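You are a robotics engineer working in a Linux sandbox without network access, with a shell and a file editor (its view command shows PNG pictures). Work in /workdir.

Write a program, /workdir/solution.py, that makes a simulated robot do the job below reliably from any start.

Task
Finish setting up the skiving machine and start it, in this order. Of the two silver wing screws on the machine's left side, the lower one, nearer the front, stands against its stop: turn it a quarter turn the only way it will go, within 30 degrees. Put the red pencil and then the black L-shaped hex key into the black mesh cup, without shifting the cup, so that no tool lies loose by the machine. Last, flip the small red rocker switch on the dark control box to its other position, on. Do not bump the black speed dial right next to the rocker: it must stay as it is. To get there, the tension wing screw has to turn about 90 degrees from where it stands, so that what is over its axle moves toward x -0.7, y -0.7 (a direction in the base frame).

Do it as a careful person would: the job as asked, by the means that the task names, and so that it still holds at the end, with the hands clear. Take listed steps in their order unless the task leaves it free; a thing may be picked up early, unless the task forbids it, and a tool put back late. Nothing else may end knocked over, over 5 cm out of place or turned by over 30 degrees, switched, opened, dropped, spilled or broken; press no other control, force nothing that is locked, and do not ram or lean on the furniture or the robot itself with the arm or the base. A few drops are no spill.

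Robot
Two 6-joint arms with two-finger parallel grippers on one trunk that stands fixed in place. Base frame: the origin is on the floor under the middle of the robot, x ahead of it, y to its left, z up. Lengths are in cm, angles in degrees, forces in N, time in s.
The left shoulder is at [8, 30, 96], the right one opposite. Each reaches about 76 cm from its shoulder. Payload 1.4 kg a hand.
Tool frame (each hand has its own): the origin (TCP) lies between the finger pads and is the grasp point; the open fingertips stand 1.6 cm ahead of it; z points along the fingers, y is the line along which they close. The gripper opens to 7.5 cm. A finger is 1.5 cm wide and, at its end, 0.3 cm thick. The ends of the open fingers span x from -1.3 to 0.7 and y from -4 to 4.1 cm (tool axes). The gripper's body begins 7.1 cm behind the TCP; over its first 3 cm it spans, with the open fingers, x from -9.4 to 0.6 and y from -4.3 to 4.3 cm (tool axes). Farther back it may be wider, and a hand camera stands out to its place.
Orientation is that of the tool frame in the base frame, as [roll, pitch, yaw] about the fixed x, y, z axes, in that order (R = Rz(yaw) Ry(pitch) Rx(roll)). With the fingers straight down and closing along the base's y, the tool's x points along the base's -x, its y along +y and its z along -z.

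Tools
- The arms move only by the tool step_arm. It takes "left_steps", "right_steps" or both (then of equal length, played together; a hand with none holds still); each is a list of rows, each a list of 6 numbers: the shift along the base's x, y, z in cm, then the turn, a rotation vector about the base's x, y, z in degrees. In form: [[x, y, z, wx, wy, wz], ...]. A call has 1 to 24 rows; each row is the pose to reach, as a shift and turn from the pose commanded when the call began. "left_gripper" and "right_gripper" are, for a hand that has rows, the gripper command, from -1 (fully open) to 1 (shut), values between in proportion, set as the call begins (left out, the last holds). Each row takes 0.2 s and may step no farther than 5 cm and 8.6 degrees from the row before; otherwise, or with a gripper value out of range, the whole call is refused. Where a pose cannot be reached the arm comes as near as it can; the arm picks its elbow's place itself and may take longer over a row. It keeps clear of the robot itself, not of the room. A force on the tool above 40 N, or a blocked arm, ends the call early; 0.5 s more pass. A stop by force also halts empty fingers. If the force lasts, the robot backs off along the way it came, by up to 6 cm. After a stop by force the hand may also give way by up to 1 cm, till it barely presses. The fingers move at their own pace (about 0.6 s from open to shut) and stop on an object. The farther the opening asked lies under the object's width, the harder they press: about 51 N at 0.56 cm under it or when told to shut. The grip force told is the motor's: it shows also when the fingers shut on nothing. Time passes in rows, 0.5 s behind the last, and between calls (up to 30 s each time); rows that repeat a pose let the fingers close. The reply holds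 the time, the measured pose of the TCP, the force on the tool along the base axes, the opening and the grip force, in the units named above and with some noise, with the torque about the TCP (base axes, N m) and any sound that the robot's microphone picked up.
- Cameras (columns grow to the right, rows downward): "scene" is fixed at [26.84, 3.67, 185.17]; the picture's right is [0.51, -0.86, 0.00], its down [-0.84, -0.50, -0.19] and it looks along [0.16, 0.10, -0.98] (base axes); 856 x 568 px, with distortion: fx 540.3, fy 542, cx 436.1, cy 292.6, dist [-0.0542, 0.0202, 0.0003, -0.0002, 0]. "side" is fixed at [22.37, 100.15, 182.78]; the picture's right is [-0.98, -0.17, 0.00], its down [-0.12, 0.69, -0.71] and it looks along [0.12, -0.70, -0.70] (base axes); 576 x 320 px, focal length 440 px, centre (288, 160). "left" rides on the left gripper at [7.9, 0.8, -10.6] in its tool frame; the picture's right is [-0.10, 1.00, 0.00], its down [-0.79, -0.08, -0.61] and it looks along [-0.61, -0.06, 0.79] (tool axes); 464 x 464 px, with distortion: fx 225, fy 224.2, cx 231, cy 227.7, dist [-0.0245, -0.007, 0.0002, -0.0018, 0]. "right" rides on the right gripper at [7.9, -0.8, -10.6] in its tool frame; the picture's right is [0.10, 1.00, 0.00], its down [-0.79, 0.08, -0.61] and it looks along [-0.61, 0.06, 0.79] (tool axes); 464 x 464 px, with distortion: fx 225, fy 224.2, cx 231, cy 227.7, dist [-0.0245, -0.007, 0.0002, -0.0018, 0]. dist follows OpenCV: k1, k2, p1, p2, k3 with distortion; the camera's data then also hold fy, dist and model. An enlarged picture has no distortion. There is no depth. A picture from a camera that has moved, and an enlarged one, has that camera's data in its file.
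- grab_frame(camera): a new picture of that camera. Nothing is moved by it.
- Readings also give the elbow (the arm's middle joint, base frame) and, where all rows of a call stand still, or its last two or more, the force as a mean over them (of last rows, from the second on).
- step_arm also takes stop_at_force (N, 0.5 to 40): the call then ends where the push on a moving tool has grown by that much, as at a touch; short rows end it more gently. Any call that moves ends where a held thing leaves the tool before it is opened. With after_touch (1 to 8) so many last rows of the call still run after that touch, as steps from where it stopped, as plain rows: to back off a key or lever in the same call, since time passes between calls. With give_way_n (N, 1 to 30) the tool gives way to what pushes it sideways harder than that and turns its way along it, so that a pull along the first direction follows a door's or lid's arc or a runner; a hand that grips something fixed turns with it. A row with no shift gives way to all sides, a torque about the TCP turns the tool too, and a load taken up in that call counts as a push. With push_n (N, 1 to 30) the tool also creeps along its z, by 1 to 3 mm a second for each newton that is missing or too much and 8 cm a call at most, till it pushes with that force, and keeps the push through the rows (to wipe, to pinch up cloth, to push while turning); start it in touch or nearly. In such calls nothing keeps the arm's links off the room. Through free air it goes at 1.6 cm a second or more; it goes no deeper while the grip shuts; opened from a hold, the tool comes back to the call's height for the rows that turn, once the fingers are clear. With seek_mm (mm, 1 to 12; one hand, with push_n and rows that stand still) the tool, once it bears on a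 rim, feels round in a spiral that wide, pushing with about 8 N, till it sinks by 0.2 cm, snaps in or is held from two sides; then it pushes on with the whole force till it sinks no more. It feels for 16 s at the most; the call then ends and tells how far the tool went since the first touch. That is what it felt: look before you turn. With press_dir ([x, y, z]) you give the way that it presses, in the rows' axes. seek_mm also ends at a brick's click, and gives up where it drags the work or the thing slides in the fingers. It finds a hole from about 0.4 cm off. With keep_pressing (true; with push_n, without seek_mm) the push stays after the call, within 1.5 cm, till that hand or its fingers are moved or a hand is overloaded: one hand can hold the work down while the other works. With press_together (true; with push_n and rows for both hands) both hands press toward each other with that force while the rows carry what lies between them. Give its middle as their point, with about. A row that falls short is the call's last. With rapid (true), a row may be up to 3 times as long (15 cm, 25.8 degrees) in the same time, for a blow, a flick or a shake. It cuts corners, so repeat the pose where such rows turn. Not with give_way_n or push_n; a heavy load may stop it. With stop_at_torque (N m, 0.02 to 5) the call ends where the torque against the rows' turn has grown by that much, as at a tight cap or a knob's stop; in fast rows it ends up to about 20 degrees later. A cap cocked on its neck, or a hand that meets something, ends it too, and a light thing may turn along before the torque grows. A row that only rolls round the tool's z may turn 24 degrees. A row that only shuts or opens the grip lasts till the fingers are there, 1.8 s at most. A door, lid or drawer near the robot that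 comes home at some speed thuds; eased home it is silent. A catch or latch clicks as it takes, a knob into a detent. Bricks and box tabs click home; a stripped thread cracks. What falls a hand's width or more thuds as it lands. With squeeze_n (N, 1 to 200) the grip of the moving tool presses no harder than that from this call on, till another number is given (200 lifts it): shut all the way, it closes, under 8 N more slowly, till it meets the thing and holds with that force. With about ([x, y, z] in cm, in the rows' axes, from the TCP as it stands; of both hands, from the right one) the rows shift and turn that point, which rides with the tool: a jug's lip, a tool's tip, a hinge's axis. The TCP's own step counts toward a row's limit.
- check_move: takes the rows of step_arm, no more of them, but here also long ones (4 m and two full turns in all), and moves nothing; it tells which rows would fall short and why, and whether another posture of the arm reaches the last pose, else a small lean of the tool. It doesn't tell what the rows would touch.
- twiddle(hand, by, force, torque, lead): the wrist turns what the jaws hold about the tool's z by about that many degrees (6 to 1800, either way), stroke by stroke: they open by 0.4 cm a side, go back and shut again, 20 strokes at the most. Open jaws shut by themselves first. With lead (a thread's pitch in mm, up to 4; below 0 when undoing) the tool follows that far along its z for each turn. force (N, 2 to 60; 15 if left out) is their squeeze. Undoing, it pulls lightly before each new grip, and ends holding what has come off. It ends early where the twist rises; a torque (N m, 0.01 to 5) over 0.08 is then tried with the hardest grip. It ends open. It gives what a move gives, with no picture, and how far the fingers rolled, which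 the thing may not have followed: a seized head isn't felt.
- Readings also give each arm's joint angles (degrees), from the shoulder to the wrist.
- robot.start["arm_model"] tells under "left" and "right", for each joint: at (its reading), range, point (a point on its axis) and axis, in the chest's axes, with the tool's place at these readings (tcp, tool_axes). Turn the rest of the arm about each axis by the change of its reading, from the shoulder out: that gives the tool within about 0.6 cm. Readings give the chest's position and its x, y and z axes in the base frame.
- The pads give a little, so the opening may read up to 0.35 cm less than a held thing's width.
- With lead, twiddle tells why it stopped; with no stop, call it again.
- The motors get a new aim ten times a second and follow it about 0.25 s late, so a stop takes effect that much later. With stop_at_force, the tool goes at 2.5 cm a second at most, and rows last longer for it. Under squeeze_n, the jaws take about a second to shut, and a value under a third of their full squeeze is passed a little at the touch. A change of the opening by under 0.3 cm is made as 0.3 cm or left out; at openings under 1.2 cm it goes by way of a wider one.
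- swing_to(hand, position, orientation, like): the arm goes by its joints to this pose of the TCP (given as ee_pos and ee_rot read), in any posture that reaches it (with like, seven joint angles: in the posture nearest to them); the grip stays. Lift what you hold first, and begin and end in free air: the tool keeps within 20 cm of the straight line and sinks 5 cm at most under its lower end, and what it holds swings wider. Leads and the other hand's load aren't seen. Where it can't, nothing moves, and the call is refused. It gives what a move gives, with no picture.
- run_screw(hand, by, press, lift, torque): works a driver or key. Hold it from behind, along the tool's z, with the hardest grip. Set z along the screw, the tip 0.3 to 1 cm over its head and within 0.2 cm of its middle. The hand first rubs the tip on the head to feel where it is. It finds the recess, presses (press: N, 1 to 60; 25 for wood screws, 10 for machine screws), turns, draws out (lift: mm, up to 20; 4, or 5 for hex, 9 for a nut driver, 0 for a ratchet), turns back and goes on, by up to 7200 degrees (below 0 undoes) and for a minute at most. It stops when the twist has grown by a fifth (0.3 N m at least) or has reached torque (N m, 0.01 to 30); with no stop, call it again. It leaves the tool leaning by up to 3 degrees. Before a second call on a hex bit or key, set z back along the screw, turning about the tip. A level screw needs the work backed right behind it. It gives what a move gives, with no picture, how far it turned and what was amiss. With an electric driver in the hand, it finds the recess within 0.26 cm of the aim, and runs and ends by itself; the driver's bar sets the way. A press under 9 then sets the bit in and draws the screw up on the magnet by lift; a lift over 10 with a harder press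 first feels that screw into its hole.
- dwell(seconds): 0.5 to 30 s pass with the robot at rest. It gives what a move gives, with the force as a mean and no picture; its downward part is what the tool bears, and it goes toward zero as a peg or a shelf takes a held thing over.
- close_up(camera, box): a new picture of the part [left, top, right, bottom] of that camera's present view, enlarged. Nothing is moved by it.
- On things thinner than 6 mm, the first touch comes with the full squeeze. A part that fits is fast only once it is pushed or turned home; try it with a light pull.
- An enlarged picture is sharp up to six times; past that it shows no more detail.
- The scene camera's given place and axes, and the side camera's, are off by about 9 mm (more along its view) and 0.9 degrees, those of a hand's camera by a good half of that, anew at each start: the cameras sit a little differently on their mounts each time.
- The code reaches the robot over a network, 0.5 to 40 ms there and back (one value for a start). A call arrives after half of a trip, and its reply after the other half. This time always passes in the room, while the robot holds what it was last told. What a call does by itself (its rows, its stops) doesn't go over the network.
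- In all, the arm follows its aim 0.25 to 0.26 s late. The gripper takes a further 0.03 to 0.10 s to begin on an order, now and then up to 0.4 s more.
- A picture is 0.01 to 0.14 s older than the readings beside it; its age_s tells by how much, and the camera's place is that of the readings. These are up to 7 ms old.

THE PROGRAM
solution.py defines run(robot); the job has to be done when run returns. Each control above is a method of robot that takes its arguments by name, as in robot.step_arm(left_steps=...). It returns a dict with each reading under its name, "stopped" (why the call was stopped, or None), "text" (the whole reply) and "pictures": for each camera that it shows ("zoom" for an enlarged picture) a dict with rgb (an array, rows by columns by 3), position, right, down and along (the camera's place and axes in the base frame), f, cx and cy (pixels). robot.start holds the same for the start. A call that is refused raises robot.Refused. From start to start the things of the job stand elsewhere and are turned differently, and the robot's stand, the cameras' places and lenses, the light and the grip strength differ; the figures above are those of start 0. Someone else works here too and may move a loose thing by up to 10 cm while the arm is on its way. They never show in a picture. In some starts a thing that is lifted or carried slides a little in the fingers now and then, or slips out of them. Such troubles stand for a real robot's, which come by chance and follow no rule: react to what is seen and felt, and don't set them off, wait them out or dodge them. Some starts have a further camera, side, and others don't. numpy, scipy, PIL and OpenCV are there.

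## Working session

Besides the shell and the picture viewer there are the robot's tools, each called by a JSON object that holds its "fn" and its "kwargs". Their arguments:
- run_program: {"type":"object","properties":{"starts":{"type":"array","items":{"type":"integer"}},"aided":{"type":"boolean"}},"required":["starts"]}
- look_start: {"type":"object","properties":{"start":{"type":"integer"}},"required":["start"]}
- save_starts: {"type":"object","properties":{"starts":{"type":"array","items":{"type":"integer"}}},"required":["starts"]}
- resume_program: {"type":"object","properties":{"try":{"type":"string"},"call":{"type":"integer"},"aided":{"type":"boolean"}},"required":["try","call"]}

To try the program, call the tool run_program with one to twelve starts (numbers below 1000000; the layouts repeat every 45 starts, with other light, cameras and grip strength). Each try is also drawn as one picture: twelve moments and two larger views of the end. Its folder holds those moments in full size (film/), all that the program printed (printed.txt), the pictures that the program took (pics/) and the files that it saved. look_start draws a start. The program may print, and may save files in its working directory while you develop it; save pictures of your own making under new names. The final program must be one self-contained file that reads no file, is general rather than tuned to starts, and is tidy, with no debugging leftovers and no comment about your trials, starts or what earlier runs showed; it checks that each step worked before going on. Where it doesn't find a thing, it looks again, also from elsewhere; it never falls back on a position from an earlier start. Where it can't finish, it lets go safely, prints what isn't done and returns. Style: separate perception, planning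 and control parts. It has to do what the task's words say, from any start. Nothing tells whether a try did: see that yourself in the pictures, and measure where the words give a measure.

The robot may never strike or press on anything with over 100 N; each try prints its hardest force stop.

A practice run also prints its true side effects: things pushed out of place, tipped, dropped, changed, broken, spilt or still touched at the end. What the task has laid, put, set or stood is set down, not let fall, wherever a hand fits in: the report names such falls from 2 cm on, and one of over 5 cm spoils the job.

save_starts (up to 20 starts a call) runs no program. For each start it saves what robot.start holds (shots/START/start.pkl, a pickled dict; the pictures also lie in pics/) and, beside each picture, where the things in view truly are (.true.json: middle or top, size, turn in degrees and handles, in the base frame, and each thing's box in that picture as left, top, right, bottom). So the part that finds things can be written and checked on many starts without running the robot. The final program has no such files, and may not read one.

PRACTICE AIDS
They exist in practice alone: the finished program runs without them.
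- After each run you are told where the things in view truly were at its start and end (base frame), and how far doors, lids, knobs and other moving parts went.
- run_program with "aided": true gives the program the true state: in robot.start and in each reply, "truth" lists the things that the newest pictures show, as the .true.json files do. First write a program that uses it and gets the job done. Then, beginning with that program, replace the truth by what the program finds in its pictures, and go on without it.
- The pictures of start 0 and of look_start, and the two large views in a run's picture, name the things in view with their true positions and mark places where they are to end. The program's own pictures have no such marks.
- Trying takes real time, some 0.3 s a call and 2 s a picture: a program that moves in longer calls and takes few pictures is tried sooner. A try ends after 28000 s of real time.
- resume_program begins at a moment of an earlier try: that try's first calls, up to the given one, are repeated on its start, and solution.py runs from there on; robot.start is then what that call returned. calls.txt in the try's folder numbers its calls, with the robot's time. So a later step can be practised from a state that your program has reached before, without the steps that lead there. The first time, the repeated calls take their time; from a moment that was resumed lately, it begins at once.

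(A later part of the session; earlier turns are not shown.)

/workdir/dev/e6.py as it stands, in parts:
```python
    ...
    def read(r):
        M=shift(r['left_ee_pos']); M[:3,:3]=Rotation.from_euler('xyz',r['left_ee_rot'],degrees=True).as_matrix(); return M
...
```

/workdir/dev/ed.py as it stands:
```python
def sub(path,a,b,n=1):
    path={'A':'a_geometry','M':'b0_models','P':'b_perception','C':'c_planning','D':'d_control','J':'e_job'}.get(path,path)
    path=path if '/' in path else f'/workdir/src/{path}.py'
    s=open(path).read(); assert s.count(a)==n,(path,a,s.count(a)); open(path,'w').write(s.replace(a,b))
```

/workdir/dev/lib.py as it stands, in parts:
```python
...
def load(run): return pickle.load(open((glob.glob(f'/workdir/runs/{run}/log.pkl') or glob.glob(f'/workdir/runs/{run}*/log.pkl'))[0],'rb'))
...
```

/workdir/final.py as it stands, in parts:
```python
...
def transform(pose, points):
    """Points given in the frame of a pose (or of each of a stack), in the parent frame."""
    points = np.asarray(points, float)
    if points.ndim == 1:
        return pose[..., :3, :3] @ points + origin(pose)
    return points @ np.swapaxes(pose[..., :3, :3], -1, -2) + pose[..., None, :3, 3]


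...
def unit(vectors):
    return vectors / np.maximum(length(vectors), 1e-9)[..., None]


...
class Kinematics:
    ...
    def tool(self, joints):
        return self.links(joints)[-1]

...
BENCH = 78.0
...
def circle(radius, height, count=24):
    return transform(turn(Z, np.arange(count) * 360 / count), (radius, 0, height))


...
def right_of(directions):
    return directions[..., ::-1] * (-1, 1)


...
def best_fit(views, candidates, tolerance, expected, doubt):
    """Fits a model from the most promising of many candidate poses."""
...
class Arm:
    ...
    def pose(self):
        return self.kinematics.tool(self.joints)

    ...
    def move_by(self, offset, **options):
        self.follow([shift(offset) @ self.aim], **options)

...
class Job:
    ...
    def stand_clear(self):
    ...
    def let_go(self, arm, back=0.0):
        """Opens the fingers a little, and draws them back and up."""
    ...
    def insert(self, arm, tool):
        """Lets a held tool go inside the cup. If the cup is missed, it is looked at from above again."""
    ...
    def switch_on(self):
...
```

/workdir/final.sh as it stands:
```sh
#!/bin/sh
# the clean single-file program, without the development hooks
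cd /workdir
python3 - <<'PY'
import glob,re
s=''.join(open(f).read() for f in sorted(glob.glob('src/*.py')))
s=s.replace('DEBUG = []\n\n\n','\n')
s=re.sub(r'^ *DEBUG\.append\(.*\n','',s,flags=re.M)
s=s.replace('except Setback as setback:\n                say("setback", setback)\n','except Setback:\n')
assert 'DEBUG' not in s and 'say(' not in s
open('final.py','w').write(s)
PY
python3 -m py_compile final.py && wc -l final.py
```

```bash
cd /workdir && tail -25 runs/043_start92/trace.txt | cut -c1-330; python3 - <<'E'
import pickle,numpy as np
L=pickle.load(open('/workdir/runs/043_start92/log.pkl','rb'))
for i,e in enumerate(L):
    if i>=232 and e['kind']=='step_arm':
        r=e['r']; h='left' if 'left_steps' in e['kw'] else 'right'
        print(i,e['stack'][3:],h,np.round(e['kw'][h+'_steps'][-1],1),len(e['kw'][h+'_steps']),r[h+'_ee_pos'],r[h+'_force'],r[h+'_joint angles'],[l for l in r['text'].splitlines() if l.startswith('heard')])
E
```

```text
198    come_down R <[39.4 -0.2 79.3] -31> = None <[39.7  0.2 80. ] -32> aim-[-0.2 -0.   0. ] w3.29 F[ 1.8  2.8 -0.1]
200    measure_load R hex key = 0.09  ((-0.10 0.98) (0.00 0.98)) T[45.2, -0.6, 78.3] -32.0 1 [78.0, 78.6] <[39.7  0.2 79.9] -32> aim-[-0.2 -0.1 -0.6] w0.44 F[-1.3 -2.2  2.2]
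202    measure_load R hex key = 0.00  ((3.00 0.31)) T[45.0, -1.0, 89.9] -32.0 1 [89.6, 90.2] <[39.6 -0.2 91.9] -31> aim-[-0.1  0.3  0.9] w0.44 F[ 1.  -1.  -2.6]
202   > insert R hex key
205    spot R cup = <[56.9 -8.2 78.5] 0> (67/0.72) T[57.6, -7.0, 82.9] -133.0 0 
205     insertion (<[55.1 -8.1 89.7] 162> 10.38 1.72) dip 34.0 gap 1.4
212     measure_load R hex key = 0.00  ((-0.50 0.78)) T[56.6, -7.1, 94.7] 108.0 86 [89.6, 99.7] <[55.  -8.  99.9] 163> aim-[ 0.  -0.1  0.1] w0.44 F[2.1 1.7 1.7]
219    lower_into_cup R hex key = True ((11/0.55 [ 0.2 -0.5  0. ]) (15/0.65 [ 0.3 -0.5 -0.2]) (26/0.79 [ 0.5 -0.4 -0.4]) (26/0.67 [ 0.5 -0.3  0.6])) T[56.8, -7.2, 84.7] 104.0 87 [79.6, 89.7] T[57.6, -7.0, 82.9] -133.0 0 
226    spot R cup = <[56.9 -8.7 78.3] 0> (69/0.76) T[57.6, -6.9, 82.9] -134.0 0 
230    spot R cup = <[56.9 -9.  77.8] 0> (73/0.79) T[57.6, -6.9, 82.9] -134.0 0 
231   look_into_cup hex key = True (0.92 0.96 0.89) [ 0.  -1.7  7.5] T[57.6, -8.5, 85.5] 80.0 83 [78.2, 92.7] T[57.6, -6.9, 82.9] -134.0 0 
231  > press_rocker 1.30
231   plan_press L 1.30 = (<[74.2  0.6 84.8] -128> 2.11) dip 17
231   plan_press R 1.30 = (<[74.1 -0.9 85. ] -75> 2.91) dip 21
235   spot L control box = <[74.6 -1.2 78.5] 44> (56/0.66) T[74.6, 0.6, 83.1] 9.0
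235   plan_press L 1.30 = (<[74.9  0.7 85. ] 56> 1.89) dip 24
241   spot L control box = <[74.6 -1.3 78.7] 43> (42/0.52) T[74.6, 0.6, 83.1] 9.0
243   spot L control box = <[74.6 -1.1 78.7] 42> (37/0.51) T[74.6, 0.6, 83.1] 9.0
245    heard: click
246    STOP stopped in row 13 (left hand): the force on the tool passed its limit at 40 N (the readings are from after the stop); the commanded pose is now the measured one <[75.3  0.6 85.5] 54> aim-[0. 0. 0.] w0.0 F[ 6.8 -2.4 -1.4]
246    !! press stopped in row 13 (left hand): the force on the tool passed its limit at 40 N (the readings are from after the stop); the commanded pose is now the measured one
248   !! press_rocker stopped in row 13 (left hand): the force on the tool passed its limit at 40 N (the readings are from after the stop); the commanded pose is now the measured one
254   spot R control box = <[74.5 -1.3 77.6] 44> (53/0.67) T[74.6, 0.7, 83.1] -9.0
255  look_at_rocker = 9 (0.78 13.98) T[74.6, 0.7, 83.1] -9.0
259  END cpu 46 t 473.4
232 ['press_rocker', 'inspect', 'face', 'face', 'travel', 'swing', 'play', 'play', 'send'] left [ 22.1 -14.5  -9.3 -33.2  -4.7  18.9] 13 [54.5, 26.04, 110.4] [-1.3, 0.6, 0.3] [1.1, 21.1, 0.0, 60.0, 57.7, 91.5, 51.5] []
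233 ['press_rocker', 'inspect', 'face', 'face', 'travel', 'swing', 'play', 'play', 'send'] left [  8.7 -22.4 -14.6 -28.6   5.2  17.9] 13 [63.37, 3.78, 95.96] [-4.5, 1.6, 0.6] [21.6, 48.8, 0.0, 53.0, 39.0, 93.6, 99.6] []
235 ['press_rocker', 'grip', 'move_by', 'follow', 'play', 'play', 'send'] left [ 0. -0.  0.  0. -0. -0.] 6 [63.53, 3.66, 95.65] [-1.6, 2.3, 0.2] [21.7, 49.2, 0.0, 53.0, 38.4, 93.8, 99.5] []
236 ['press_rocker', 'travel', 'swing', 'play', 'play', 'send'] left [  1.   -1.2   1.1  29.4 -20.  -39.3] 12 [64.64, 2.68, 96.98] [-2.5, 0.9, 0.4] [22.6, 52.2, 0.0, 45.8, 31.8, 91.9, 48.4] []
237 ['press_rocker', 'travel', 'swing', 'play', 'play', 'send'] left [  3.3   0.5   2.6  34.  -24.7 -32.2] 12 [67.83, 3.17, 99.52] [-1.4, 1.5, 0.6] [23.6, 56.0, 0.0, 37.5, 26.2, 89.7, -3.2] []
238 ['press_rocker', 'travel', 'swing', 'play', 'play', 'send'] left [  4.5   0.7  -4.6  35.5 -19.8 -25.6] 11 [72.24, 3.54, 94.99] [0.2, 0.2, 1.0] [23.6, 65.0, 0.0, 35.3, 17.1, 86.3, -50.7] []
239 ['press_rocker', 'travel', 'swing', 'play', 'play', 'send'] left [  3.3  -1.3  -3.2  35.  -22.5 -23.9] 11 [75.51, 2.23, 91.88] [-8.4, 3.6, 0.4] [23.6, 73.3, 0.0, 34.9, 7.0, 83.1, -98.5] []
241 ['press_rocker', 'follow', 'play', 'play', 'send'] left [-0.1 -0.  -3.3 -0.   0.  -0.9] 7 [75.45, 2.11, 88.59] [-5.7, 2.9, 2.6] [23.5, 75.6, 0.0, 37.5, 2.6, 82.6, -99.3] []
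243 ['press_rocker', 'follow', 'play', 'play', 'send'] left [ 0.   0.2 -2.  -0.   0.  -0.8] 5 [75.52, 2.27, 86.8] [-1.7, 0.7, 0.8] [23.0, 77.0, 0.0, 39.0, -0.6, 81.0, -99.5] []
244 ['press_rocker', 'move_by', 'follow', 'play', 'play', 'send'] left [-0.   0.  -2.9 -0.  -0.  -0. ] 13 [75.64, 2.31, 84.71] [-1.5, 0.0, 2.6] [23.0, 79.7, 0.0, 39.1, -4.3, 81.0, -99.6] []
245 ['press_rocker', '<genexpr>', 'press', 'play', 'send'] left [ 0. -0.  0. -0.  0.  0.] 24 [75.78, 2.16, 84.66] [6.8, -2.4, -1.4] [23.0, 80.3, 0.0, 38.9, -5.6, 81.0, -100.1] ['heard: click']
246 ['press_rocker', 'rise', 'back_off', 'follow', 'play', 'play', 'send'] left [ 0.1 -0.   6.6  0.  -0.  -0. ] 8 [75.49, 2.34, 89.22] [1.0, -0.8, -1.5] [23.0, 74.3, 0.0, 38.8, 2.2, 81.0, -100.1] []
247 ['press_rocker', 'grip', 'move_by', 'follow', 'play', 'play', 'send'] left [ 0. -0. -0.  0. -0. -0.] 6 [75.53, 2.34, 89.69] [1.5, -0.9, -1.2] [23.0, 74.2, 0.0, 37.7, 3.6, 81.0, -100.0] []
249 ['look_at_rocker', 'face', 'face', 'travel', 'swing', 'play', 'play', 'send'] left [-10.2  25.2  21.5 -30.5  17.3  42.1] 16 [66.09, 27.08, 112.44] [6.6, -1.1, 2.0] [6.1, 32.6, 0.0, 52.7, 34.0, 89.1, -59.3] []
250 ['look_at_rocker', 'face', 'face', 'travel', 'swing', 'play', 'play', 'send'] left [-33.   13.1   6.5 -48.5  10.8  61.3] 17 [32.92, 40.51, 119.31] [1.4, -0.1, -0.8] [-21.2, -9.3, 0.0, 68.3, 77.7, 89.8, -1.7] []
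251 ['look_at_rocker', 'face', 'face', 'travel', 'swing', 'play', 'play', 'send'] right [ 21.9  13.8  -8.4  39.7  -3.4 -14.7] 12 [56.05, -25.24, 112.19] [-5.7, -0.2, -3.4] [0.1, 19.3, 0.0, 63.2, 49.9, 86.1, 54.8] []
252 ['look_at_rocker', 'face', 'face', 'travel', 'swing', 'play', 'play', 'send'] right [  9.6  20.9 -14.5  35.7  10.7 -14.1] 12 [65.7, -4.36, 98.16] [-2.0, -0.9, 1.0] [17.9, 47.3, 0.0, 58.3, 26.6, 83.7, 103.7] []
255 ['travel', 'swing', 'play', 'play', 'send'] right [ -9.7 -20.9  14.5 -35.8 -10.7  14.2] 12 [56.43, -24.86, 111.63] [0.8, 0.4, -0.3] [0.3, 19.9, 0.0, 63.8, 48.8, 85.5, 55.3] []
256 ['travel', 'swing', 'play', 'play', 'send'] right [-21.9 -13.8   8.4 -39.7   3.4  14.7] 12 [34.65, -38.82, 120.55] [2.5, -0.3, 2.9] [-18.8, -10.9, 0.0, 69.8, 72.5, 87.8, 3.2] []
257 ['travel', 'swing', 'play', 'play', 'send'] left [ 0.  0.  0.  0. -0.  0.] 2 [32.89, 40.52, 119.31] [1.9, -0.2, 1.9] [-21.3, -9.3, 0.0, 68.3, 77.7, 89.7, -1.7] []
258 ['travel', 'swing', 'play', 'play', 'send'] right [ 0.  0.  0. -0. -0. -0.] 2 [34.65, -38.82, 120.55] [2.3, -0.7, 2.9] [-18.8, -10.9, 0.0, 69.8, 72.5, 87.8, 3.2] []
```

```bash
cd /workdir && sed -n 1,22p runs/043_start84/trace.txt | cut -c1-260; echo; sed -n 1,22p runs/043_start96/trace.txt | cut -c1-260
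```

```text
25  look_at_wings = 6 ((6 1.19 0.53)) T[75.9, 9.5, 83.3] -180.0
25  > ratchet 90
25   plan_stroke <[77.5  9.8 83.6] 0> = (-28 15 24) 
31   plan_stroke <[77.5  9.7 83.6] 0> = (-28 15 25) 
34   plan_stroke <[77.5  9.6 83.7] 1> = (-28 15 25) 
41   !! ratchet the fingers are not on the collar
47  look_at_wings = 12 ((12 1.07 0.61)) T[75.9, 9.5, 83.3] -172.3
47  > ratchet 84.00
47   plan_stroke <[77.5  9.6 83.6] 0> = (-28 15 24) 
53   plan_stroke <[77.6  9.6 83.6] 0> = (-28 15 24) 
56   plan_stroke <[77.6  9.5 83.7] 0> = (-28 15 24) 
116  look_at_wings = 106 ((106 1.01 0.66)) T[75.9, 9.5, 83.3] -78.7
135  spot R control box = <[ 54.8 -37.6  78. ] 0> (52/0.63) T[53.2, -37.3, 83.1] 9.0
137  spot R control box = <[ 54.5 -37.7  78.6] -0> (46/0.55) T[53.2, -37.3, 83.1] 9.0
140  spot R cup = <[ 36.5 -21.3  78.1] 0> (75/0.79) T[35.3, -20.7, 82.9] -84.0 0 
142  spot R cup = <[ 36.5 -21.1  78.1] 0> (76/0.84) T[35.3, -20.7, 82.9] -84.0 0 
142  > put_away pencil
145   spot R pencil = <[35.9  9.8 78.4] 162> (0.91 0.98) T[34.0, 9.5, 78.4] -18.0 0 [78.0, 78.8]
148   spot L pencil = <[35.8  9.2 78.4] 163> (0.99) T[34.0, 9.5, 78.4] -18.0 0 [78.0, 78.8]
151   spot R cup = <[ 36.6 -20.9  78.2] 0> (80/0.87) T[35.3, -20.7, 82.9] -84.0 0 
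151   plan_handling pencil = (R [  2.   0. 180.  20.   0.   0.] None 0.01) 
151   > pick_up R pencil [  2.   0. 180.  20.   0.   0.]

25  look_at_wings = 6 ((6 0.90 0.57)) T[75.9, 14.5, 83.3] -180.0
25  > ratchet 90
25   plan_stroke <[77.8 14.6 83.5] -0> = (-28 15 25) 
31   plan_stroke <[77.9 14.5 83.6] 0> = (-28 15 25) 
34   plan_stroke <[78.  14.5 83.5] 0> = (-28 15 24) 
41   !! ratchet the fingers are not on the collar
47  look_at_wings = 10 ((10 1.00 0.63)) T[75.9, 14.5, 83.3] -176.1
47  > ratchet 86.00
47   plan_stroke <[77.8 14.5 83.4] -0> = (-28 15 25) 
53   plan_stroke <[77.9 14.5 83.4] 0> = (-28 15 25) 
56   plan_stroke <[77.9 14.4 83.4] 0> = (-28 15 25) 
111  look_at_wings = 96 ((96 1.19 0.64)) T[75.9, 14.5, 83.3] -89.1
129  spot R control box = <[ 52.4 -34.2  78. ] -2> (45/0.56) T[53.2, -32.3, 83.1] 9.0
131  spot R control box = <[ 52.5 -34.1  77.9] -2> (42/0.51) T[53.2, -32.3, 83.1] 9.0
134  spot R cup = <[41.7 -8.7 78.4] 0> (49/0.75) T[41.9, -7.5, 82.9] -8.0 0 
136  spot R cup = <[41.9 -8.7 78.3] 0> (78/0.86) T[41.9, -7.5, 82.9] -8.0 0 
136  > put_away pencil
140   spot L pencil = <[34.8 12.4 78.4] 5> (0.63 0.83) T[34.1, 13.8, 78.4] 8.0 0 [78.0, 78.8]
142   spot L pencil = <[35.1 12.6 78.4] 7> (0.99) T[34.1, 13.8, 78.4] 8.0 0 [78.0, 78.8]
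145   spot R cup = <[41.9 -8.7 78.3] 0> (80/0.88) T[41.9, -7.5, 82.9] -8.0 0 
145   plan_handling pencil = (L [  2.   0. 180.  10.   0.   0.] None 0.27) 
145   > pick_up L pencil [  2.   0. 180.  10.   0.   0.]
```

```bash
cd /workdir && python3 - <<'E'
import sys
sys.path.insert(0,'/workdir/dev')
from ed import sub
sub('J','''    def stand_clear(self):
        for arm in self.arms:
            with suppress(Failure):
                if self.calibration:
''','''    def stand_clear(self):
        """Parks the arms. What a hand still holds is first lowered until it touches, and let go."""
        for arm in self.arms:
            with suppress(Failure):
                if len(arm.load):
                    with suppress(Setback):
                        arm.move_by((BENCH - arm.pose[2, 3]) * Z, step=0.7, stop_at_force=8)
                    self.let_go(arm)
                if self.calibration:
''',1)
sub('J','''    def switch_on(self):
''','''    def switch_on(self):
        """Flips the rocker. If the pencil was not seen in the cup at the last look, the bench is searched first."""
''',1)
E
./final.sh; awk 'length>120{print FILENAME": "FNR": "length": "$0}' src/*.py
python3 - <<'E'
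import ast,re,collections
s=open('/workdir/final.py').read()
t=ast.parse(s)
words=collections.Counter(re.findall(r'[A-Za-z_]\w*',s))
for n in ast.walk(t):
    if isinstance(n,(ast.FunctionDef,ast.ClassDef)) and words[n.name]<2: print('unused def',n.name)
    if isinstance(n,ast.Name) and isinstance(n.ctx,ast.Store) and words[n.id]<2 and n.id!='_': print('unused',n.id,n.lineno)
    if isinstance(n,ast.FunctionDef):
        st={x.id for x in ast.walk(n) if isinstance(x,ast.Name) and isinstance(x.ctx,ast.Store)}|{a.arg for a in n.args.args}
        ld={x.id for x in ast.walk(n) if isinstance(x,ast.Name) and isinstance(x.ctx,ast.Load)}
        for v in st-ld-{'_','self'}: print('unused local',n.name,v)
print([i for i,l in enumerate(s.splitlines(),1) if l!=l.rstrip()], s.count('\n\n\n\n'))
E
```

```text
1903 final.py
src/b0_models.py: 107: 121:            strokes=np.array([[(-4.5, 0, 0), (-0.4, 0, 0)], [(-0.4, 0, 0), (3.9, 0, 0)], [(4.6, 0.7, 0), (4.6, 3.1, 0)]]),
src/b_perception.py: 217: 121:     rays = unit(np.column_stack([pixels - picture.centre, np.full(len(pixels), picture.focal)])) @ picture.pose[:3, :3].T
src/b_perception.py: 290: 121:     fit = max((best_fit([(picture, edges)], nearby, 4, None, (0.5, 1.5)) for edges in models), key=lambda fit: fit.found)
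src/b_perception.py: 334: 123:         aside = right_of(unit(ahead - pixels)) * (1.5 + 2 * tool.radius * picture.focal / np.maximum(depths, 5))[..., None]
src/b_perception.py: 378: 123:     probes = [transform(moved_by(amounts), points + beyond * np.sign(points) * X) for beyond in (-tool.inset, -0.14, 0.14)]
src/b_perception.py: 417: 122:     feet = np.vstack([circle(share * reach, floor, count) for share, count in ((1, 52), (0.7, 24), (0.45, 14), (0.2, 6))])
src/b_perception.py: 422: 125:                       - 0.5 * stroke_strengths(picture, PENCIL, PENCIL.gaps, cup @ poses) for picture, cup in views], axis=0)
src/e_job.py: 27: 125:     LOOKOUTS = [np.array([yaw, *bends, 90, 0.0]) for bends in ((-10, 72, 80), (12, 46, 78)) for yaw in (-22, 25, -45, 2, 50)]
src/e_job.py: 274: 121:         """Looks from close by at where a thing was last seen, and follows it if it has moved. Gives the arm, or None."""
src/e_job.py: 292: 123:         """Looks for a thing, if need be all over the bench and from several sides. Gives the arm that sees it, or None."""
[] 0
```

```bash
cd /workdir && python3 - <<'E'
import sys
sys.path.insert(0,'/workdir/dev')
from ed import sub
sub('M','''[(-0.4, 0, 0), (3.9, 0, 0)], [(4.6, 0.7, 0), (4.6, 3.1, 0)]]),''','''[(-0.4, 0, 0), (3.9, 0, 0)],
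                             [(4.6, 0.7, 0), (4.6, 3.1, 0)]]),''',1)
sub('P','''    rays = unit(np.column_stack([pixels - picture.centre, np.full(len(pixels), picture.focal)])) @ picture.pose[:3, :3].T
''','''    rays = unit(np.column_stack([pixels - picture.centre, np.full(len(pixels), picture.focal)]))
    rays = rays @ picture.pose[:3, :3].T
''',1)
sub('P','''    fit = max((best_fit([(picture, edges)], nearby, 4, None, (0.5, 1.5)) for edges in models), key=lambda fit: fit.found)
''','''    fits = [best_fit([(picture, edges)], nearby, 4, None, (0.5, 1.5)) for edges in models]
    fit = max(fits, key=lambda fit: fit.found)
''',1)
sub('P','''        aside = right_of(unit(ahead - pixels)) * (1.5 + 2 * tool.radius * picture.focal / np.maximum(depths, 5))[..., None]
''','''        width = 2 * tool.radius * picture.focal / np.maximum(depths, 5)
        aside = right_of(unit(ahead - pixels)) * (1.5 + width)[..., None]
''',1)
sub('P','''    probes = [transform(moved_by(amounts), points + beyond * np.sign(points) * X) for beyond in (-tool.inset, -0.14, 0.14)]
''','''    outward = np.sign(points) * X
    probes = [transform(moved_by(amounts), points + beyond * outward) for beyond in (-tool.inset, -0.14, 0.14)]
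''',1)
sub('P','''    feet = np.vstack([circle(share * reach, floor, count) for share, count in ((1, 52), (0.7, 24), (0.45, 14), (0.2, 6))])
''','''    rings = ((1, 52), (0.7, 24), (0.45, 14), (0.2, 6))
    feet = np.vstack([circle(share * reach, floor, count) for share, count in rings])
''',1)
sub('P','''cup @ poses) for picture, cup in views], axis=0)''','''cup @ poses)
                      for picture, cup in views], axis=0)''',1)
sub('J','''    LOOKOUTS = [np.array([yaw, *bends, 90, 0.0]) for bends in''','''    LOOKOUTS = [np.array([yaw, *bends, 90, 0.0])
                for bends in''',1)
sub('J','''"""Looks from close by at where a thing was last seen, and follows it if it has moved. Gives the arm, or None."""''','''"""Looks closely at where a thing was last seen, and follows it if it has moved. Gives the arm, or None."""''',1)
sub('J','''"""Looks for a thing, if need be all over the bench and from several sides. Gives the arm that sees it, or None."""''','''"""Looks for a thing, if need be all over the bench and from several sides. Gives the arm, or None."""''',1)
E
./final.sh; awk 'length>120{print FILENAME": "FNR": "length}' final.py; cp final.py solution.py; grep -nE "open\(|pickle|truth|DEBUG|import " solution.py; md5sum solution.py
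```

```text
1911 final.py
10:import itertools
11:from collections import namedtuple
12:from contextlib import suppress
13:from functools import cached_property, partial
15:import cv2
16:import numpy as np
17:from scipy.optimize import least_squares
18:from scipy.spatial.transform import Rotation
226367619dcf042a8d9c2044b4338060  solution.py
```

{"fn": "run_program", "kwargs": {"starts": [101], "aided": true}}

```text
start 101: the program ran to its end; ended at 431 s after 234 calls; force stops 0; side effects: none; picture: runs/044_start101/film.png
truly, at the start (base frame, cm): tension wing screw middle [43.4, 63.9, 83.3], turned to -180.0 degrees (shut -180.0, open 180.0); pencil middle [23.8, 26.9, 78.4], turned 39.0 degrees; pen pot middle [46.0, -3.5, 82.9], turned -43.0 degrees; hex key middle [26.5, 16.3, 78.2], turned 173.0 degrees; skiver switch middle [60.4, 14.8, 83.1], turned to 9.0 degrees (shut 9.0, open -9.0); speed dial middle [63.9, 11.0, 83.4], turned to -45.0 degrees (shut -45.0, open 45.0); brown leather middle [19.5, 60.3, 78.4], turned to -0.0 degrees (shut 0.0, open 80.0); chestnut leather pocket middle [21.9, 62.2, 78.4], turned -52.0 degrees; brown leather middle [24.3, 64.1, 78.4], turned to -0.0 degrees (shut 0.0, open 80.0); brown leather middle [17.2, 57.0, 78.4], turned to -0.0 degrees (shut 0.0, open 80.0); brown leather middle [27.5, 66.5, 78.4], turned to 0.0 degrees (shut 0.0, open 80.0); tan leather pocket middle [15.2, 54.8, 78.4], turned -41.0 degrees; skived tan pocket middle [29.3, 68.9, 78.4], turned 144.0 degrees; brown leather middle [13.2, 52.5, 78.4], turned to -0.0 degrees (shut 0.0, open 80.0); brown leather middle [31.1, 71.3, 78.4], turned to 0.0 degrees (shut 0.0, open 80.0); chestnut trial strip middle [23.7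, 48.4, 78.1], turned -49.0 degrees
truly, at the end (base frame, cm): tension wing screw middle [43.4, 63.9, 83.3], turned to -93.7 degrees (shut -180.0, open 180.0); pencil middle [46.3, -5.2, 85.7], turned -100.0 degrees; pen pot middle [46.0, -3.5, 82.9], turned -43.0 degrees; hex key middle [46.4, -3.3, 82.4], turned 154.0 degrees; skiver switch middle [60.5, 14.8, 83.1], turned to -9.0 degrees (shut 9.0, open -9.0); speed dial middle [63.9, 11.0, 83.4], turned to -45.0 degrees (shut -45.0, open 45.0); foot lift lever middle [43.6, 51.6, 103.7], turned to -0.0 degrees (shut 0.0, open 60.0); thickness dial middle [51.6, 54.2, 108.0], turned to 0.0 degrees (shut -60.0, open 120.0); presser foot middle [48.3, 52.2, 95.3], slid to 0.06 (shut 0.0, open 0.8); tan leather pocket middle [41.5, 51.4, 89.2], turned -45.0 degrees; brown leather middle [39.5, 49.5, 87.9], turned to 0.6 degrees (shut 0.0, open 80.0); brown leather middle [43.4, 53.4, 90.4], turned to -0.5 degrees (shut 0.0, open 80.0); emery roller middle [46.9, 51.8, 88.7], turned to 1199.9 degrees (shut 0.0, open 360.0); small knurled knob middle [40.0, 47.7, 83.9], turned to 0.0 degrees (shut -180.0, open 180.0); edge guide middle [50.3, 58.1, 91.8], slid to 0.0 (shut 0.0, open 0.5); roller tilt knob middle [34.4, 51.7, 82.9], turned to 0.0 degrees (shut -180.0, open 180.0)
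truly, parts that move: tension wing screw turns from -180 (shut) to 180 (open) degrees: -180 at the start, -180 to -93.7 on the way, -93.7 at the end; skiver switch turns from 9 (shut) to -9 (open) degrees: 9 at the start, -9 to 9 on the way, -9 at the end; speed dial turns from -45 (shut) to 45 (open) degrees: -45 at the start, -45 to -45 on the way, -45 at the end; brown leather turns from 0 (shut) to 80 (open) degrees: -0 at the start, -0 to -0 on the way, -0 at the end; brown leather turns from 0 (shut) to 80 (open) degrees: -0 at the start, -0 to -0 on the way, -0 at the end; brown leather turns from 0 (shut) to 80 (open) degrees: -0 at the start, -0 to -0 on the way, -0 at the end; brown leather turns from 0 (shut) to 80 (open) degrees: 0 at the start, 0 to 0 on the way, -0 at the end; brown leather turns from 0 (shut) to 80 (open) degrees: -0 at the start, -0 to -0 on the way, -0 at the end
All done.
```

{"fn": "run_program", "kwargs": {"starts": [40,41,42,43,44]}}

```text
start 40: the program ran to its end; ended at 454 s after 235 calls; force stops 0; side effects: none; picture: runs/045_start40/film.png
truly, at the start (base frame, cm): tension wing screw middle [75.9, 14.5, 83.3], turned to -180.0 degrees (shut -180.0, open 180.0); pencil middle [42.3, 6.8, 78.4], turned -103.0 degrees; pen pot middle [39.0, -16.9, 82.9], turned -101.0 degrees; hex key middle [29.4, 3.8, 78.2], turned -98.0 degrees; skiver switch middle [53.2, -32.3, 83.1], turned to 9.0 degrees (shut 9.0, open -9.0); speed dial middle [53.0, -37.4, 83.4], turned to -45.0 degrees (shut -45.0, open 45.0); brown leather middle [46.4, 27.8, 78.4], turned to -0.0 degrees (shut 0.0, open 80.0); tan leather pocket middle [49.5, 28.0, 78.4], turned -86.0 degrees; chestnut leather offcut middle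 [47.4, -20.0, 78.1], turned -140.0 degrees; brown leather middle [52.5, 28.2, 78.4], turned to -0.0 degrees (shut 0.0, open 80.0); brown leather middle [56.5, 28.9, 78.4], turned to -0.0 degrees (shut 0.0, open 80.0); chestnut trial strip middle [51.0, 17.5, 78.1], turned -94.0 degrees; chestnut leather pocket middle [59.5, 28.5, 78.4], turned -97.0 degrees; brown leather middle [62.5, 28.1, 78.4], turned to -0.0 degrees (shut 0.0, open 80.0); tan leather offcut middle [45.9, 8.0, 78.1], turned -60.0 degrees; roller tilt knob middle [60.9, 12.3, 82.9], turned to 0.0 degrees (shut -180.0, open 180.0)
truly, at the end (base frame, cm): tension wing screw middle [75.9, 14.5, 83.3], turned to -91.8 degrees (shut -180.0, open 180.0); pencil middle [38.2, -15.4, 85.5], turned -89.0 degrees; pen pot middle [39.0, -16.9, 82.9], turned -101.0 degrees; hex key middle [38.9, -17.1, 82.1], turned -7.0 degrees; skiver switch middle [53.2, -32.3, 83.1], turned to -9.0 degrees (shut 9.0, open -9.0); speed dial middle [53.0, -37.4, 83.4], turned to -45.0 degrees (shut -45.0, open 45.0); burnishing wheel middle [63.0, -50.8, 87.5], turned to 0.0 degrees (shut 0.0, open 360.0); brown leather middle [46.4, 27.8, 78.4], turned to -0.0 degrees (shut 0.0, open 80.0)
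truly, parts that move: tension wing screw turns from -180 (shut) to 180 (open) degrees: -180 at the start, -180 to -91.8 on the way, -91.8 at the end; skiver switch turns from 9 (shut) to -9 (open) degrees: 9 at the start, -9 to 9 on the way, -9 at the end; speed dial turns from -45 (shut) to 45 (open) degrees: -45 at the start, -45 to -45 on the way, -45 at the end; brown leather turns from 0 (shut) to 80 (open) degrees: -0 at the start, -0 to -0 on the way, -0 at the end; brown leather turns from 0 (shut) to 80 (open) degrees: -0 at the start, -0 to -0 on the way, -0 at the end; brown leather turns from 0 (shut) to 80 (open) degrees: -0 at the start, -0 to -0 on the way, -0 at the end; brown leather turns from 0 (shut) to 80 (open) degrees: -0 at the start, -0 to -0 on the way, -0 at the end; roller tilt knob turns from -180 (shut) to 180 (open) degrees: 0 at the start, 0 to 0 on the way, 0 at the end
All done.

start 41: the program ran to its end; ended at 483 s after 249 calls; force stops 0; side effects: none; picture: runs/045_start41/film.png
truly, at the start (base frame, cm): tension wing screw middle [57.5, 49.8, 83.3], turned to -180.0 degrees (shut -180.0, open 180.0); pencil middle [40.9, 17.7, 78.4], turned -149.0 degrees; pen pot middle [50.8, -14.4, 82.9], turned 154.0 degrees; hex key middle [41.4, -6.5, 78.2], turned -21.0 degrees; skiver switch middle [74.6, 0.6, 83.1], turned to 9.0 degrees (shut 9.0, open -9.0); speed dial middle [78.1, -3.1, 83.4], turned to -45.0 degrees (shut -45.0, open 45.0); tan back panel middle [27.1, 61.7, 78.4], turned -43.0 degrees; gridded work mat middle [21.9, 62.2, 78.1], turned -45.0 degrees; black leather middle [38.0, 63.5, 78.4], turned to 0.0 degrees (shut 0.0, open 80.0); chestnut leather pocket middle [36.1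, 48.1, 78.4], turned -52.0 degrees; brown leather middle [38.4, 49.9, 78.4], turned to -0.0 degrees (shut 0.0, open 80.0); brown leather middle [33.6, 46.2, 78.4], turned to -0.0 degrees (shut 0.0, open 80.0); black leather strap middle [34.3, 67.5, 78.4], turned 43.0 degrees; brown leather middle [41.7, 52.3, 78.4], turned to 0.0 degrees (shut 0.0, open 80.0); brown leather middle [31.3, 42.9, 78.4], turned to -0.0 degrees (shut 0.0, open 80.0); skived tan pocket middle [43.5, 54.8, 78.4], turned 144.0 degrees
truly, at the end (base frame, cm): tension wing screw middle [57.5, 49.8, 83.3], turned to -95.0 degrees (shut -180.0, open 180.0); pencil middle [49.9, -15.8, 85.6], turned -112.0 degrees; pen pot middle [50.8, -14.3, 82.9], turned 155.0 degrees; hex key middle [51.0, -14.1, 82.1], turned -6.0 degrees; skiver switch middle [74.6, 0.7, 83.1], turned to -9.0 degrees (shut 9.0, open -9.0); speed dial middle [78.1, -3.1, 83.4], turned to -45.0 degrees (shut -45.0, open 45.0); foot lift lever middle [57.7, 37.5, 103.7], turned to -0.0 degrees (shut 0.0, open 60.0); thickness dial middle [65.8, 40.0, 108.0], turned to 0.0 degrees (shut -60.0, open 120.0); tan leather pocket middle [55.6, 37.3, 89.2], turned -45.0 degrees; brown leather middle [53.6, 35.3, 87.9], turned to 0.6 degrees (shut 0.0, open 80.0); brown leather middle [57.5, 39.2, 90.4], turned to -0.5 degrees (shut 0.0, open 80.0); presser foot middle [62.5, 38.1, 95.3], slid to 0.06 (shut 0.0, open 0.8); roller tilt knob middle [48.5, 37.6, 82.9], turned to 0.0 degrees (shut -180.0, open 180.0); tan leather pocket middle [29.4, 40.7, 78.4], turned -41.0 degrees; brown leather middle [31.3, 42.9, 78.4], turned to -0.0 degrees (shut 0.0, open 80.0); brown leather middle [27.3, 38.3, 78.4], turned to -0.0 degrees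 (shut 0.0, open 80.0)
truly, parts that move: tension wing screw turns from -180 (shut) to 180 (open) degrees: -180 at the start, -180 to -95 on the way, -95 at the end; skiver switch turns from 9 (shut) to -9 (open) degrees: 9 at the start, -9 to 9 on the way, -9 at the end; speed dial turns from -45 (shut) to 45 (open) degrees: -45 at the start, -45 to -45 on the way, -45 at the end; black leather turns from 0 (shut) to 80 (open) degrees: 0 at the start, 0 to 0 on the way, 0 at the end; brown leather turns from 0 (shut) to 80 (open) degrees: -0 at the start, -0 to -0 on the way, -0 at the end; brown leather turns from 0 (shut) to 80 (open) degrees: -0 at the start, -0 to -0 on the way, -0 at the end; brown leather turns from 0 (shut) to 80 (open) degrees: 0 at the start, 0 to 0 on the way, 0 at the end; brown leather turns from 0 (shut) to 80 (open) degrees: -0 at the start, -0 to -0 on the way, -0 at the end
All done.

start 42: the program ran to its end; ended at 427 s after 239 calls; force stops 0; side effects: none; picture: runs/045_start42/film.png
truly, at the start (base frame, cm): pencil middle [20.5, 24.2, 78.4], turned -129.0 degrees; pen pot middle [45.0, 1.5, 82.9], turned 155.0 degrees; hex key middle [23.5, 14.0, 78.2], turned 20.0 degrees; skiver switch middle [67.5, 14.8, 83.1], turned to 9.0 degrees (shut 9.0, open -9.0); speed dial middle [71.0, 11.0, 83.4], turned to -45.0 degrees (shut -45.0, open 45.0); brown leather middle [24.2, 57.0, 78.4], turned to -0.0 degrees (shut 0.0, open 80.0); brown leather middle [26.6, 60.3, 78.4], turned to -0.0 degrees (shut 0.0, open 80.0); tan leather pocket middle [22.3, 54.8, 78.4], turned -41.0 degrees; chestnut leather pocket middle [29.0, 62.2, 78.4], turned -52.0 degrees; brown leather middle [20.3, 52.5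, 78.4], turned to -0.0 degrees (shut 0.0, open 80.0); brown leather middle [31.3, 64.1, 78.4], turned to -0.0 degrees (shut 0.0, open 80.0); tan back panel middle [20.0, 75.9, 78.4], turned -43.0 degrees; brown leather middle [34.6, 66.5, 78.4], turned to 0.0 degrees (shut 0.0, open 80.0); gridded work mat middle [14.8, 76.4, 78.1], turned -45.0 degrees; chestnut trial strip middle [30.8, 48.4, 78.1], turned -49.0 degrees; skived tan pocket middle [36.4, 68.9, 78.4], turned 144.0 degrees
truly, at the end (base frame, cm): pencil middle [45.5, -0.1, 85.5], turned 84.0 degrees; pen pot middle [45.1, 1.5, 82.9], turned 155.0 degrees; hex key middle [45.9, 2.0, 82.8], turned 176.0 degrees; skiver switch middle [67.6, 14.8, 83.1], turned to -9.0 degrees (shut 9.0, open -9.0); speed dial middle [71.0, 11.0, 83.4], turned to -45.0 degrees (shut -45.0, open 45.0); foot lift lever middle [50.6, 51.6, 103.7], turned to -0.0 degrees (shut 0.0, open 60.0); thickness dial middle [58.7, 54.2, 108.0], turned to 0.0 degrees (shut -60.0, open 120.0); presser foot middle [55.4, 52.2, 95.3], slid to 0.06 (shut 0.0, open 0.8); brown leather middle [46.6, 49.5, 87.9], turned to 0.6 degrees (shut 0.0, open 80.0); tan leather pocket middle [48.5, 51.4, 89.2], turned -45.0 degrees; brown leather middle [50.5, 53.4, 90.4], turned to -0.5 degrees (shut 0.0, open 80.0); small knurled knob middle [47.1, 47.7, 83.9], turned to 0.0 degrees (shut -180.0, open 180.0); emery roller middle [54.0, 51.8, 88.7], turned to 1484.5 degrees (shut 0.0, open 360.0); roller tilt knob middle [41.4, 51.7, 82.9], turned to 0.0 degrees (shut -180.0, open 180.0); edge guide middle [57.4, 58.1, 91.8], slid to 0.0 (shut 0.0, open 0.5); roller height knob middle [41.6, 52.0, 80.1], turned to 0.0 degrees (shut -180.0, open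 180.0)
truly, parts that move: skiver switch turns from 9 (shut) to -9 (open) degrees: 9 at the start, -9 to 9 on the way, -9 at the end; speed dial turns from -45 (shut) to 45 (open) degrees: -45 at the start, -45 to -45 on the way, -45 at the end; brown leather turns from 0 (shut) to 80 (open) degrees: -0 at the start, -0 to -0 on the way, -0 at the end; brown leather turns from 0 (shut) to 80 (open) degrees: -0 at the start, -0 to -0 on the way, -0 at the end; brown leather turns from 0 (shut) to 80 (open) degrees: -0 at the start, -0 to -0 on the way, -0 at the end; brown leather turns from 0 (shut) to 80 (open) degrees: -0 at the start, -0 to -0 on the way, -0 at the end; brown leather turns from 0 (shut) to 80 (open) degrees: 0 at the start, 0 to 0 on the way, 0 at the end; foot lift lever turns from 0 (shut) to 60 (open) degrees: -0 at the start, -0 to -0 on the way, -0 at the end
All done.

start 43: the program ran to its end; ended at 447 s after 268 calls; force stops 0; side effects: none; picture: runs/045_start43/film.png
truly, at the start (base frame, cm): tension wing screw middle [46.9, 60.4, 83.3], turned to -180.0 degrees (shut -180.0, open 180.0); pencil middle [34.2, 34.6, 78.4], turned 132.0 degrees; pen pot middle [45.5, 16.8, 82.9], turned 138.0 degrees; hex key middle [28.2, 13.6, 78.2], turned 178.0 degrees; skiver switch middle [64.0, 11.2, 83.1], turned to 9.0 degrees (shut 9.0, open -9.0); speed dial middle [67.5, 7.5, 83.4], turned to -45.0 degrees (shut -45.0, open 45.0); brown leather middle [23.0, 56.8, 78.4], turned to -0.0 degrees (shut 0.0, open 80.0); chestnut leather pocket middle [25.5, 58.7, 78.4], turned -52.0 degrees; brown leather middle [20.7, 53.5, 78.4], turned to -0.0 degrees (shut 0.0, open 80.0); brown leather middle [27.8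, 60.5, 78.4], turned to -0.0 degrees (shut 0.0, open 80.0); tan leather pocket middle [18.7, 51.3, 78.4], turned -41.0 degrees; tan back panel middle [16.5, 72.3, 78.4], turned -43.0 degrees; brown leather middle [31.1, 62.9, 78.4], turned to 0.0 degrees (shut 0.0, open 80.0); brown leather middle [16.7, 48.9, 78.4], turned to -0.0 degrees (shut 0.0, open 80.0); gridded work mat middle [11.3, 72.8, 78.1], turned -45.0 degrees; skived tan pocket middle [32.9, 65.4, 78.4], turned 144.0 degrees
truly, at the end (base frame, cm): tension wing screw middle [46.9, 60.4, 83.3], turned to -94.2 degrees (shut -180.0, open 180.0); pencil middle [44.0, 17.8, 85.6], turned 122.0 degrees; pen pot middle [45.5, 16.9, 82.9], turned 138.0 degrees; hex key middle [45.0, 18.5, 83.1], turned -12.0 degrees; skiver switch middle [64.0, 11.3, 83.1], turned to -9.0 degrees (shut 9.0, open -9.0); speed dial middle [67.5, 7.5, 83.4], turned to -45.0 degrees (shut -45.0, open 45.0); foot lift lever middle [47.1, 48.1, 103.7], turned to -0.0 degrees (shut 0.0, open 60.0); thickness dial middle [55.2, 50.6, 108.0], turned to 0.0 degrees (shut -60.0, open 120.0); presser foot middle [51.9, 48.7, 95.3], slid to 0.06 (shut 0.0, open 0.8); tan leather pocket middle [45.0, 47.9, 89.2], turned -45.0 degrees; brown leather middle [43.0, 45.9, 87.9], turned to 0.6 degrees (shut 0.0, open 80.0); brown leather middle [46.9, 49.8, 90.4], turned to -0.5 degrees (shut 0.0, open 80.0); emery roller middle [50.4, 48.3, 88.7], turned to 1314.6 degrees (shut 0.0, open 360.0); small knurled knob middle [43.6, 44.1, 83.9], turned to 0.0 degrees (shut -180.0, open 180.0); edge guide middle [53.9, 54.6, 91.8], slid to 0.0 (shut 0.0, open 0.5); roller tilt knob middle [37.9, 48.2, 82.9], turned to 0.0 degrees (shut -180.0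, open 180.0)
truly, parts that move: tension wing screw turns from -180 (shut) to 180 (open) degrees: -180 at the start, -180 to -94.2 on the way, -94.2 at the end; skiver switch turns from 9 (shut) to -9 (open) degrees: 9 at the start, -9 to 9 on the way, -9 at the end; speed dial turns from -45 (shut) to 45 (open) degrees: -45 at the start, -45 to -45 on the way, -45 at the end; brown leather turns from 0 (shut) to 80 (open) degrees: -0 at the start, -0 to -0 on the way, -0 at the end; brown leather turns from 0 (shut) to 80 (open) degrees: -0 at the start, -0 to -0 on the way, -0 at the end; brown leather turns from 0 (shut) to 80 (open) degrees: -0 at the start, -0 to -0 on the way, -0 at the end; brown leather turns from 0 (shut) to 80 (open) degrees: 0 at the start, 0 to 0 on the way, 0 at the end; brown leather turns from 0 (shut) to 80 (open) degrees: -0 at the start, -0 to -0 on the way, -0 at the end
All done.

start 44: the program ran to its end; ended at 439 s after 230 calls; force stops 0; side effects: none; picture: runs/045_start44/film.png
truly, at the start (base frame, cm): tension wing screw middle [57.5, 49.8, 83.3], turned to -180.0 degrees (shut -180.0, open 180.0); pencil middle [28.9, 18.0, 78.4], turned -127.0 degrees; pen pot middle [47.2, -13.6, 82.9], turned -126.0 degrees; hex key middle [30.5, 5.7, 78.2], turned -88.0 degrees; skiver switch middle [74.6, 0.6, 83.1], turned to 9.0 degrees (shut 9.0, open -9.0); speed dial middle [78.1, -3.1, 83.4], turned to -45.0 degrees (shut -45.0, open 45.0); chestnut trial strip middle [37.8, 34.3, 78.1], turned -49.0 degrees; tan leather offcut middle [43.9, 26.9, 78.1], turned -15.0 degrees; roller tilt knob middle [48.5, 37.6, 82.9], turned to 0.0 degrees (shut -180.0, open 180.0); roller height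 knob middle [48.7, 37.8, 80.1], turned to 0.0 degrees (shut -180.0, open 180.0); brown leather middle [53.6, 35.3, 87.9], turned to 0.6 degrees (shut 0.0, open 80.0); small knurled knob middle [54.2, 33.5, 83.9], turned to 0.0 degrees (shut -180.0, open 180.0); tan leather pocket middle [55.6, 37.3, 89.2], turned -45.0 degrees; tan leather pocket middle [29.3, 40.7, 78.4], turned -41.0 degrees; brown leather middle [27.3, 38.3, 78.4], turned to -0.0 degrees (shut 0.0, open 80.0); brown leather middle [31.3, 42.9, 78.4], turned to -0.0 degrees (shut 0.0, open 80.0)
truly, at the end (base frame, cm): tension wing screw middle [57.5, 49.8, 83.3], turned to -94.7 degrees (shut -180.0, open 180.0); pencil middle [46.8, -15.3, 85.5], turned 94.0 degrees; pen pot middle [47.3, -13.7, 82.9], turned -127.0 degrees; hex key middle [47.4, -13.7, 82.1], turned 17.0 degrees; skiver switch middle [74.6, 0.7, 83.1], turned to -9.0 degrees (shut 9.0, open -9.0); speed dial middle [78.1, -3.1, 83.4], turned to -45.0 degrees (shut -45.0, open 45.0); foot lift lever middle [57.7, 37.5, 103.7], turned to -0.0 degrees (shut 0.0, open 60.0); thickness dial middle [65.8, 40.0, 108.0], turned to 0.0 degrees (shut -60.0, open 120.0); tan leather pocket middle [55.6, 37.3, 89.2], turned -45.0 degrees; brown leather middle [53.6, 35.3, 87.9], turned to 0.6 degrees (shut 0.0, open 80.0); brown leather middle [57.5, 39.2, 90.4], turned to -0.5 degrees (shut 0.0, open 80.0); presser foot middle [62.5, 38.1, 95.3], slid to 0.06 (shut 0.0, open 0.8); roller tilt knob middle [48.5, 37.6, 82.9], turned to 0.0 degrees (shut -180.0, open 180.0); brown leather middle [31.3, 42.9, 78.4], turned to -0.0 degrees (shut 0.0, open 80.0); tan leather pocket middle [29.4, 40.7, 78.4], turned -41.0 degrees; emery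 roller middle [61.0, 37.7, 88.7], turned to 1247.7 degrees (shut 0.0, open 360.0)
truly, parts that move: tension wing screw turns from -180 (shut) to 180 (open) degrees: -180 at the start, -180 to -94.7 on the way, -94.7 at the end; skiver switch turns from 9 (shut) to -9 (open) degrees: 9 at the start, -9 to 9 on the way, -9 at the end; speed dial turns from -45 (shut) to 45 (open) degrees: -45 at the start, -45 to -45 on the way, -45 at the end; roller tilt knob turns from -180 (shut) to 180 (open) degrees: 0 at the start, 0 to 0 on the way, 0 at the end; roller height knob turns from -180 (shut) to 180 (open) degrees: 0 at the start, 0 to 0 on the way, 0 at the end; brown leather turns from 0 (shut) to 80 (open) degrees: 0.6 at the start, 0.6 to 0.6 on the way, 0.6 at the end; small knurled knob turns from -180 (shut) to 180 (open) degrees: 0 at the start, 0 to 0 on the way, 0 at the end; brown leather turns from 0 (shut) to 80 (open) degrees: -0 at the start, -0 to -0 on the way, -0 at the end
All done.
```

```bash
cd /workdir && ls runs/045_start42 runs/045_start42/pics | head -70; grep -n close_up runs/045_start42/calls.txt | head -30 | cut -c1-160
```

```text
runs/045_start42:
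calls.txt
film
film.png
pics
printed.txt
solution.py

runs/045_start42/pics:
000_left.json
000_left.png
000_right.json
000_right.png
000_scene.json
000_scene.png
000_side.json
000_side.png
001_left.json
001_left.png
002_right.json
002_right.png
010_zoom.json
010_zoom.png
011_zoom.json
011_zoom.png
015_zoom.json
015_zoom.png
016_zoom.json
016_zoom.png
017_zoom.json
017_zoom.png
020_zoom.json
020_zoom.png
021_zoom.json
021_zoom.png
022_zoom.json
022_zoom.png
024_zoom.json
024_zoom.png
025_zoom.json
025_zoom.png
026_zoom.json
026_zoom.png
034_zoom.json
034_zoom.png
035_zoom.json
035_zoom.png
037_zoom.json
037_zoom.png
038_zoom.json
038_zoom.png
073_zoom.json
073_zoom.png
074_zoom.json
074_zoom.png
075_zoom.json
075_zoom.png
083_zoom.json
083_zoom.png
084_zoom.json
084_zoom.png
085_zoom.json
085_zoom.png
087_zoom.json
087_zoom.png
088_zoom.json
088_zoom.png
089_zoom.json
089_zoom.png
092_zoom.json
8:8 11.2 s close_up
9:9 11.2 s close_up
12:12 18.1 s close_up
13:13 18.5 s close_up
14:14 18.6 s close_up
16:16 21.7 s close_up
17:17 22.1 s close_up
18:18 22.1 s close_up
20:20 26.5 s close_up
21:21 26.5 s close_up
22:22 27.2 s close_up
27:27 39.8 s close_up
28:28 39.8 s close_up
30:30 42.5 s close_up
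31:31 42.5 s close_up
55:55 118.2 s close_up
56:56 118.3 s close_up
57:57 119.0 s close_up
63:63 133.4 s close_up
64:64 133.9 s close_up
65:65 134.0 s close_up
67:67 138.2 s close_up
68:68 138.9 s close_up
69:69 138.9 s close_up
71:71 142.3 s close_up
72:72 143.0 s close_up
73:73 143.0 s close_up
77:77 156.3 s close_up
78:78 156.6 s close_up
80:80 158.6 s close_up
```

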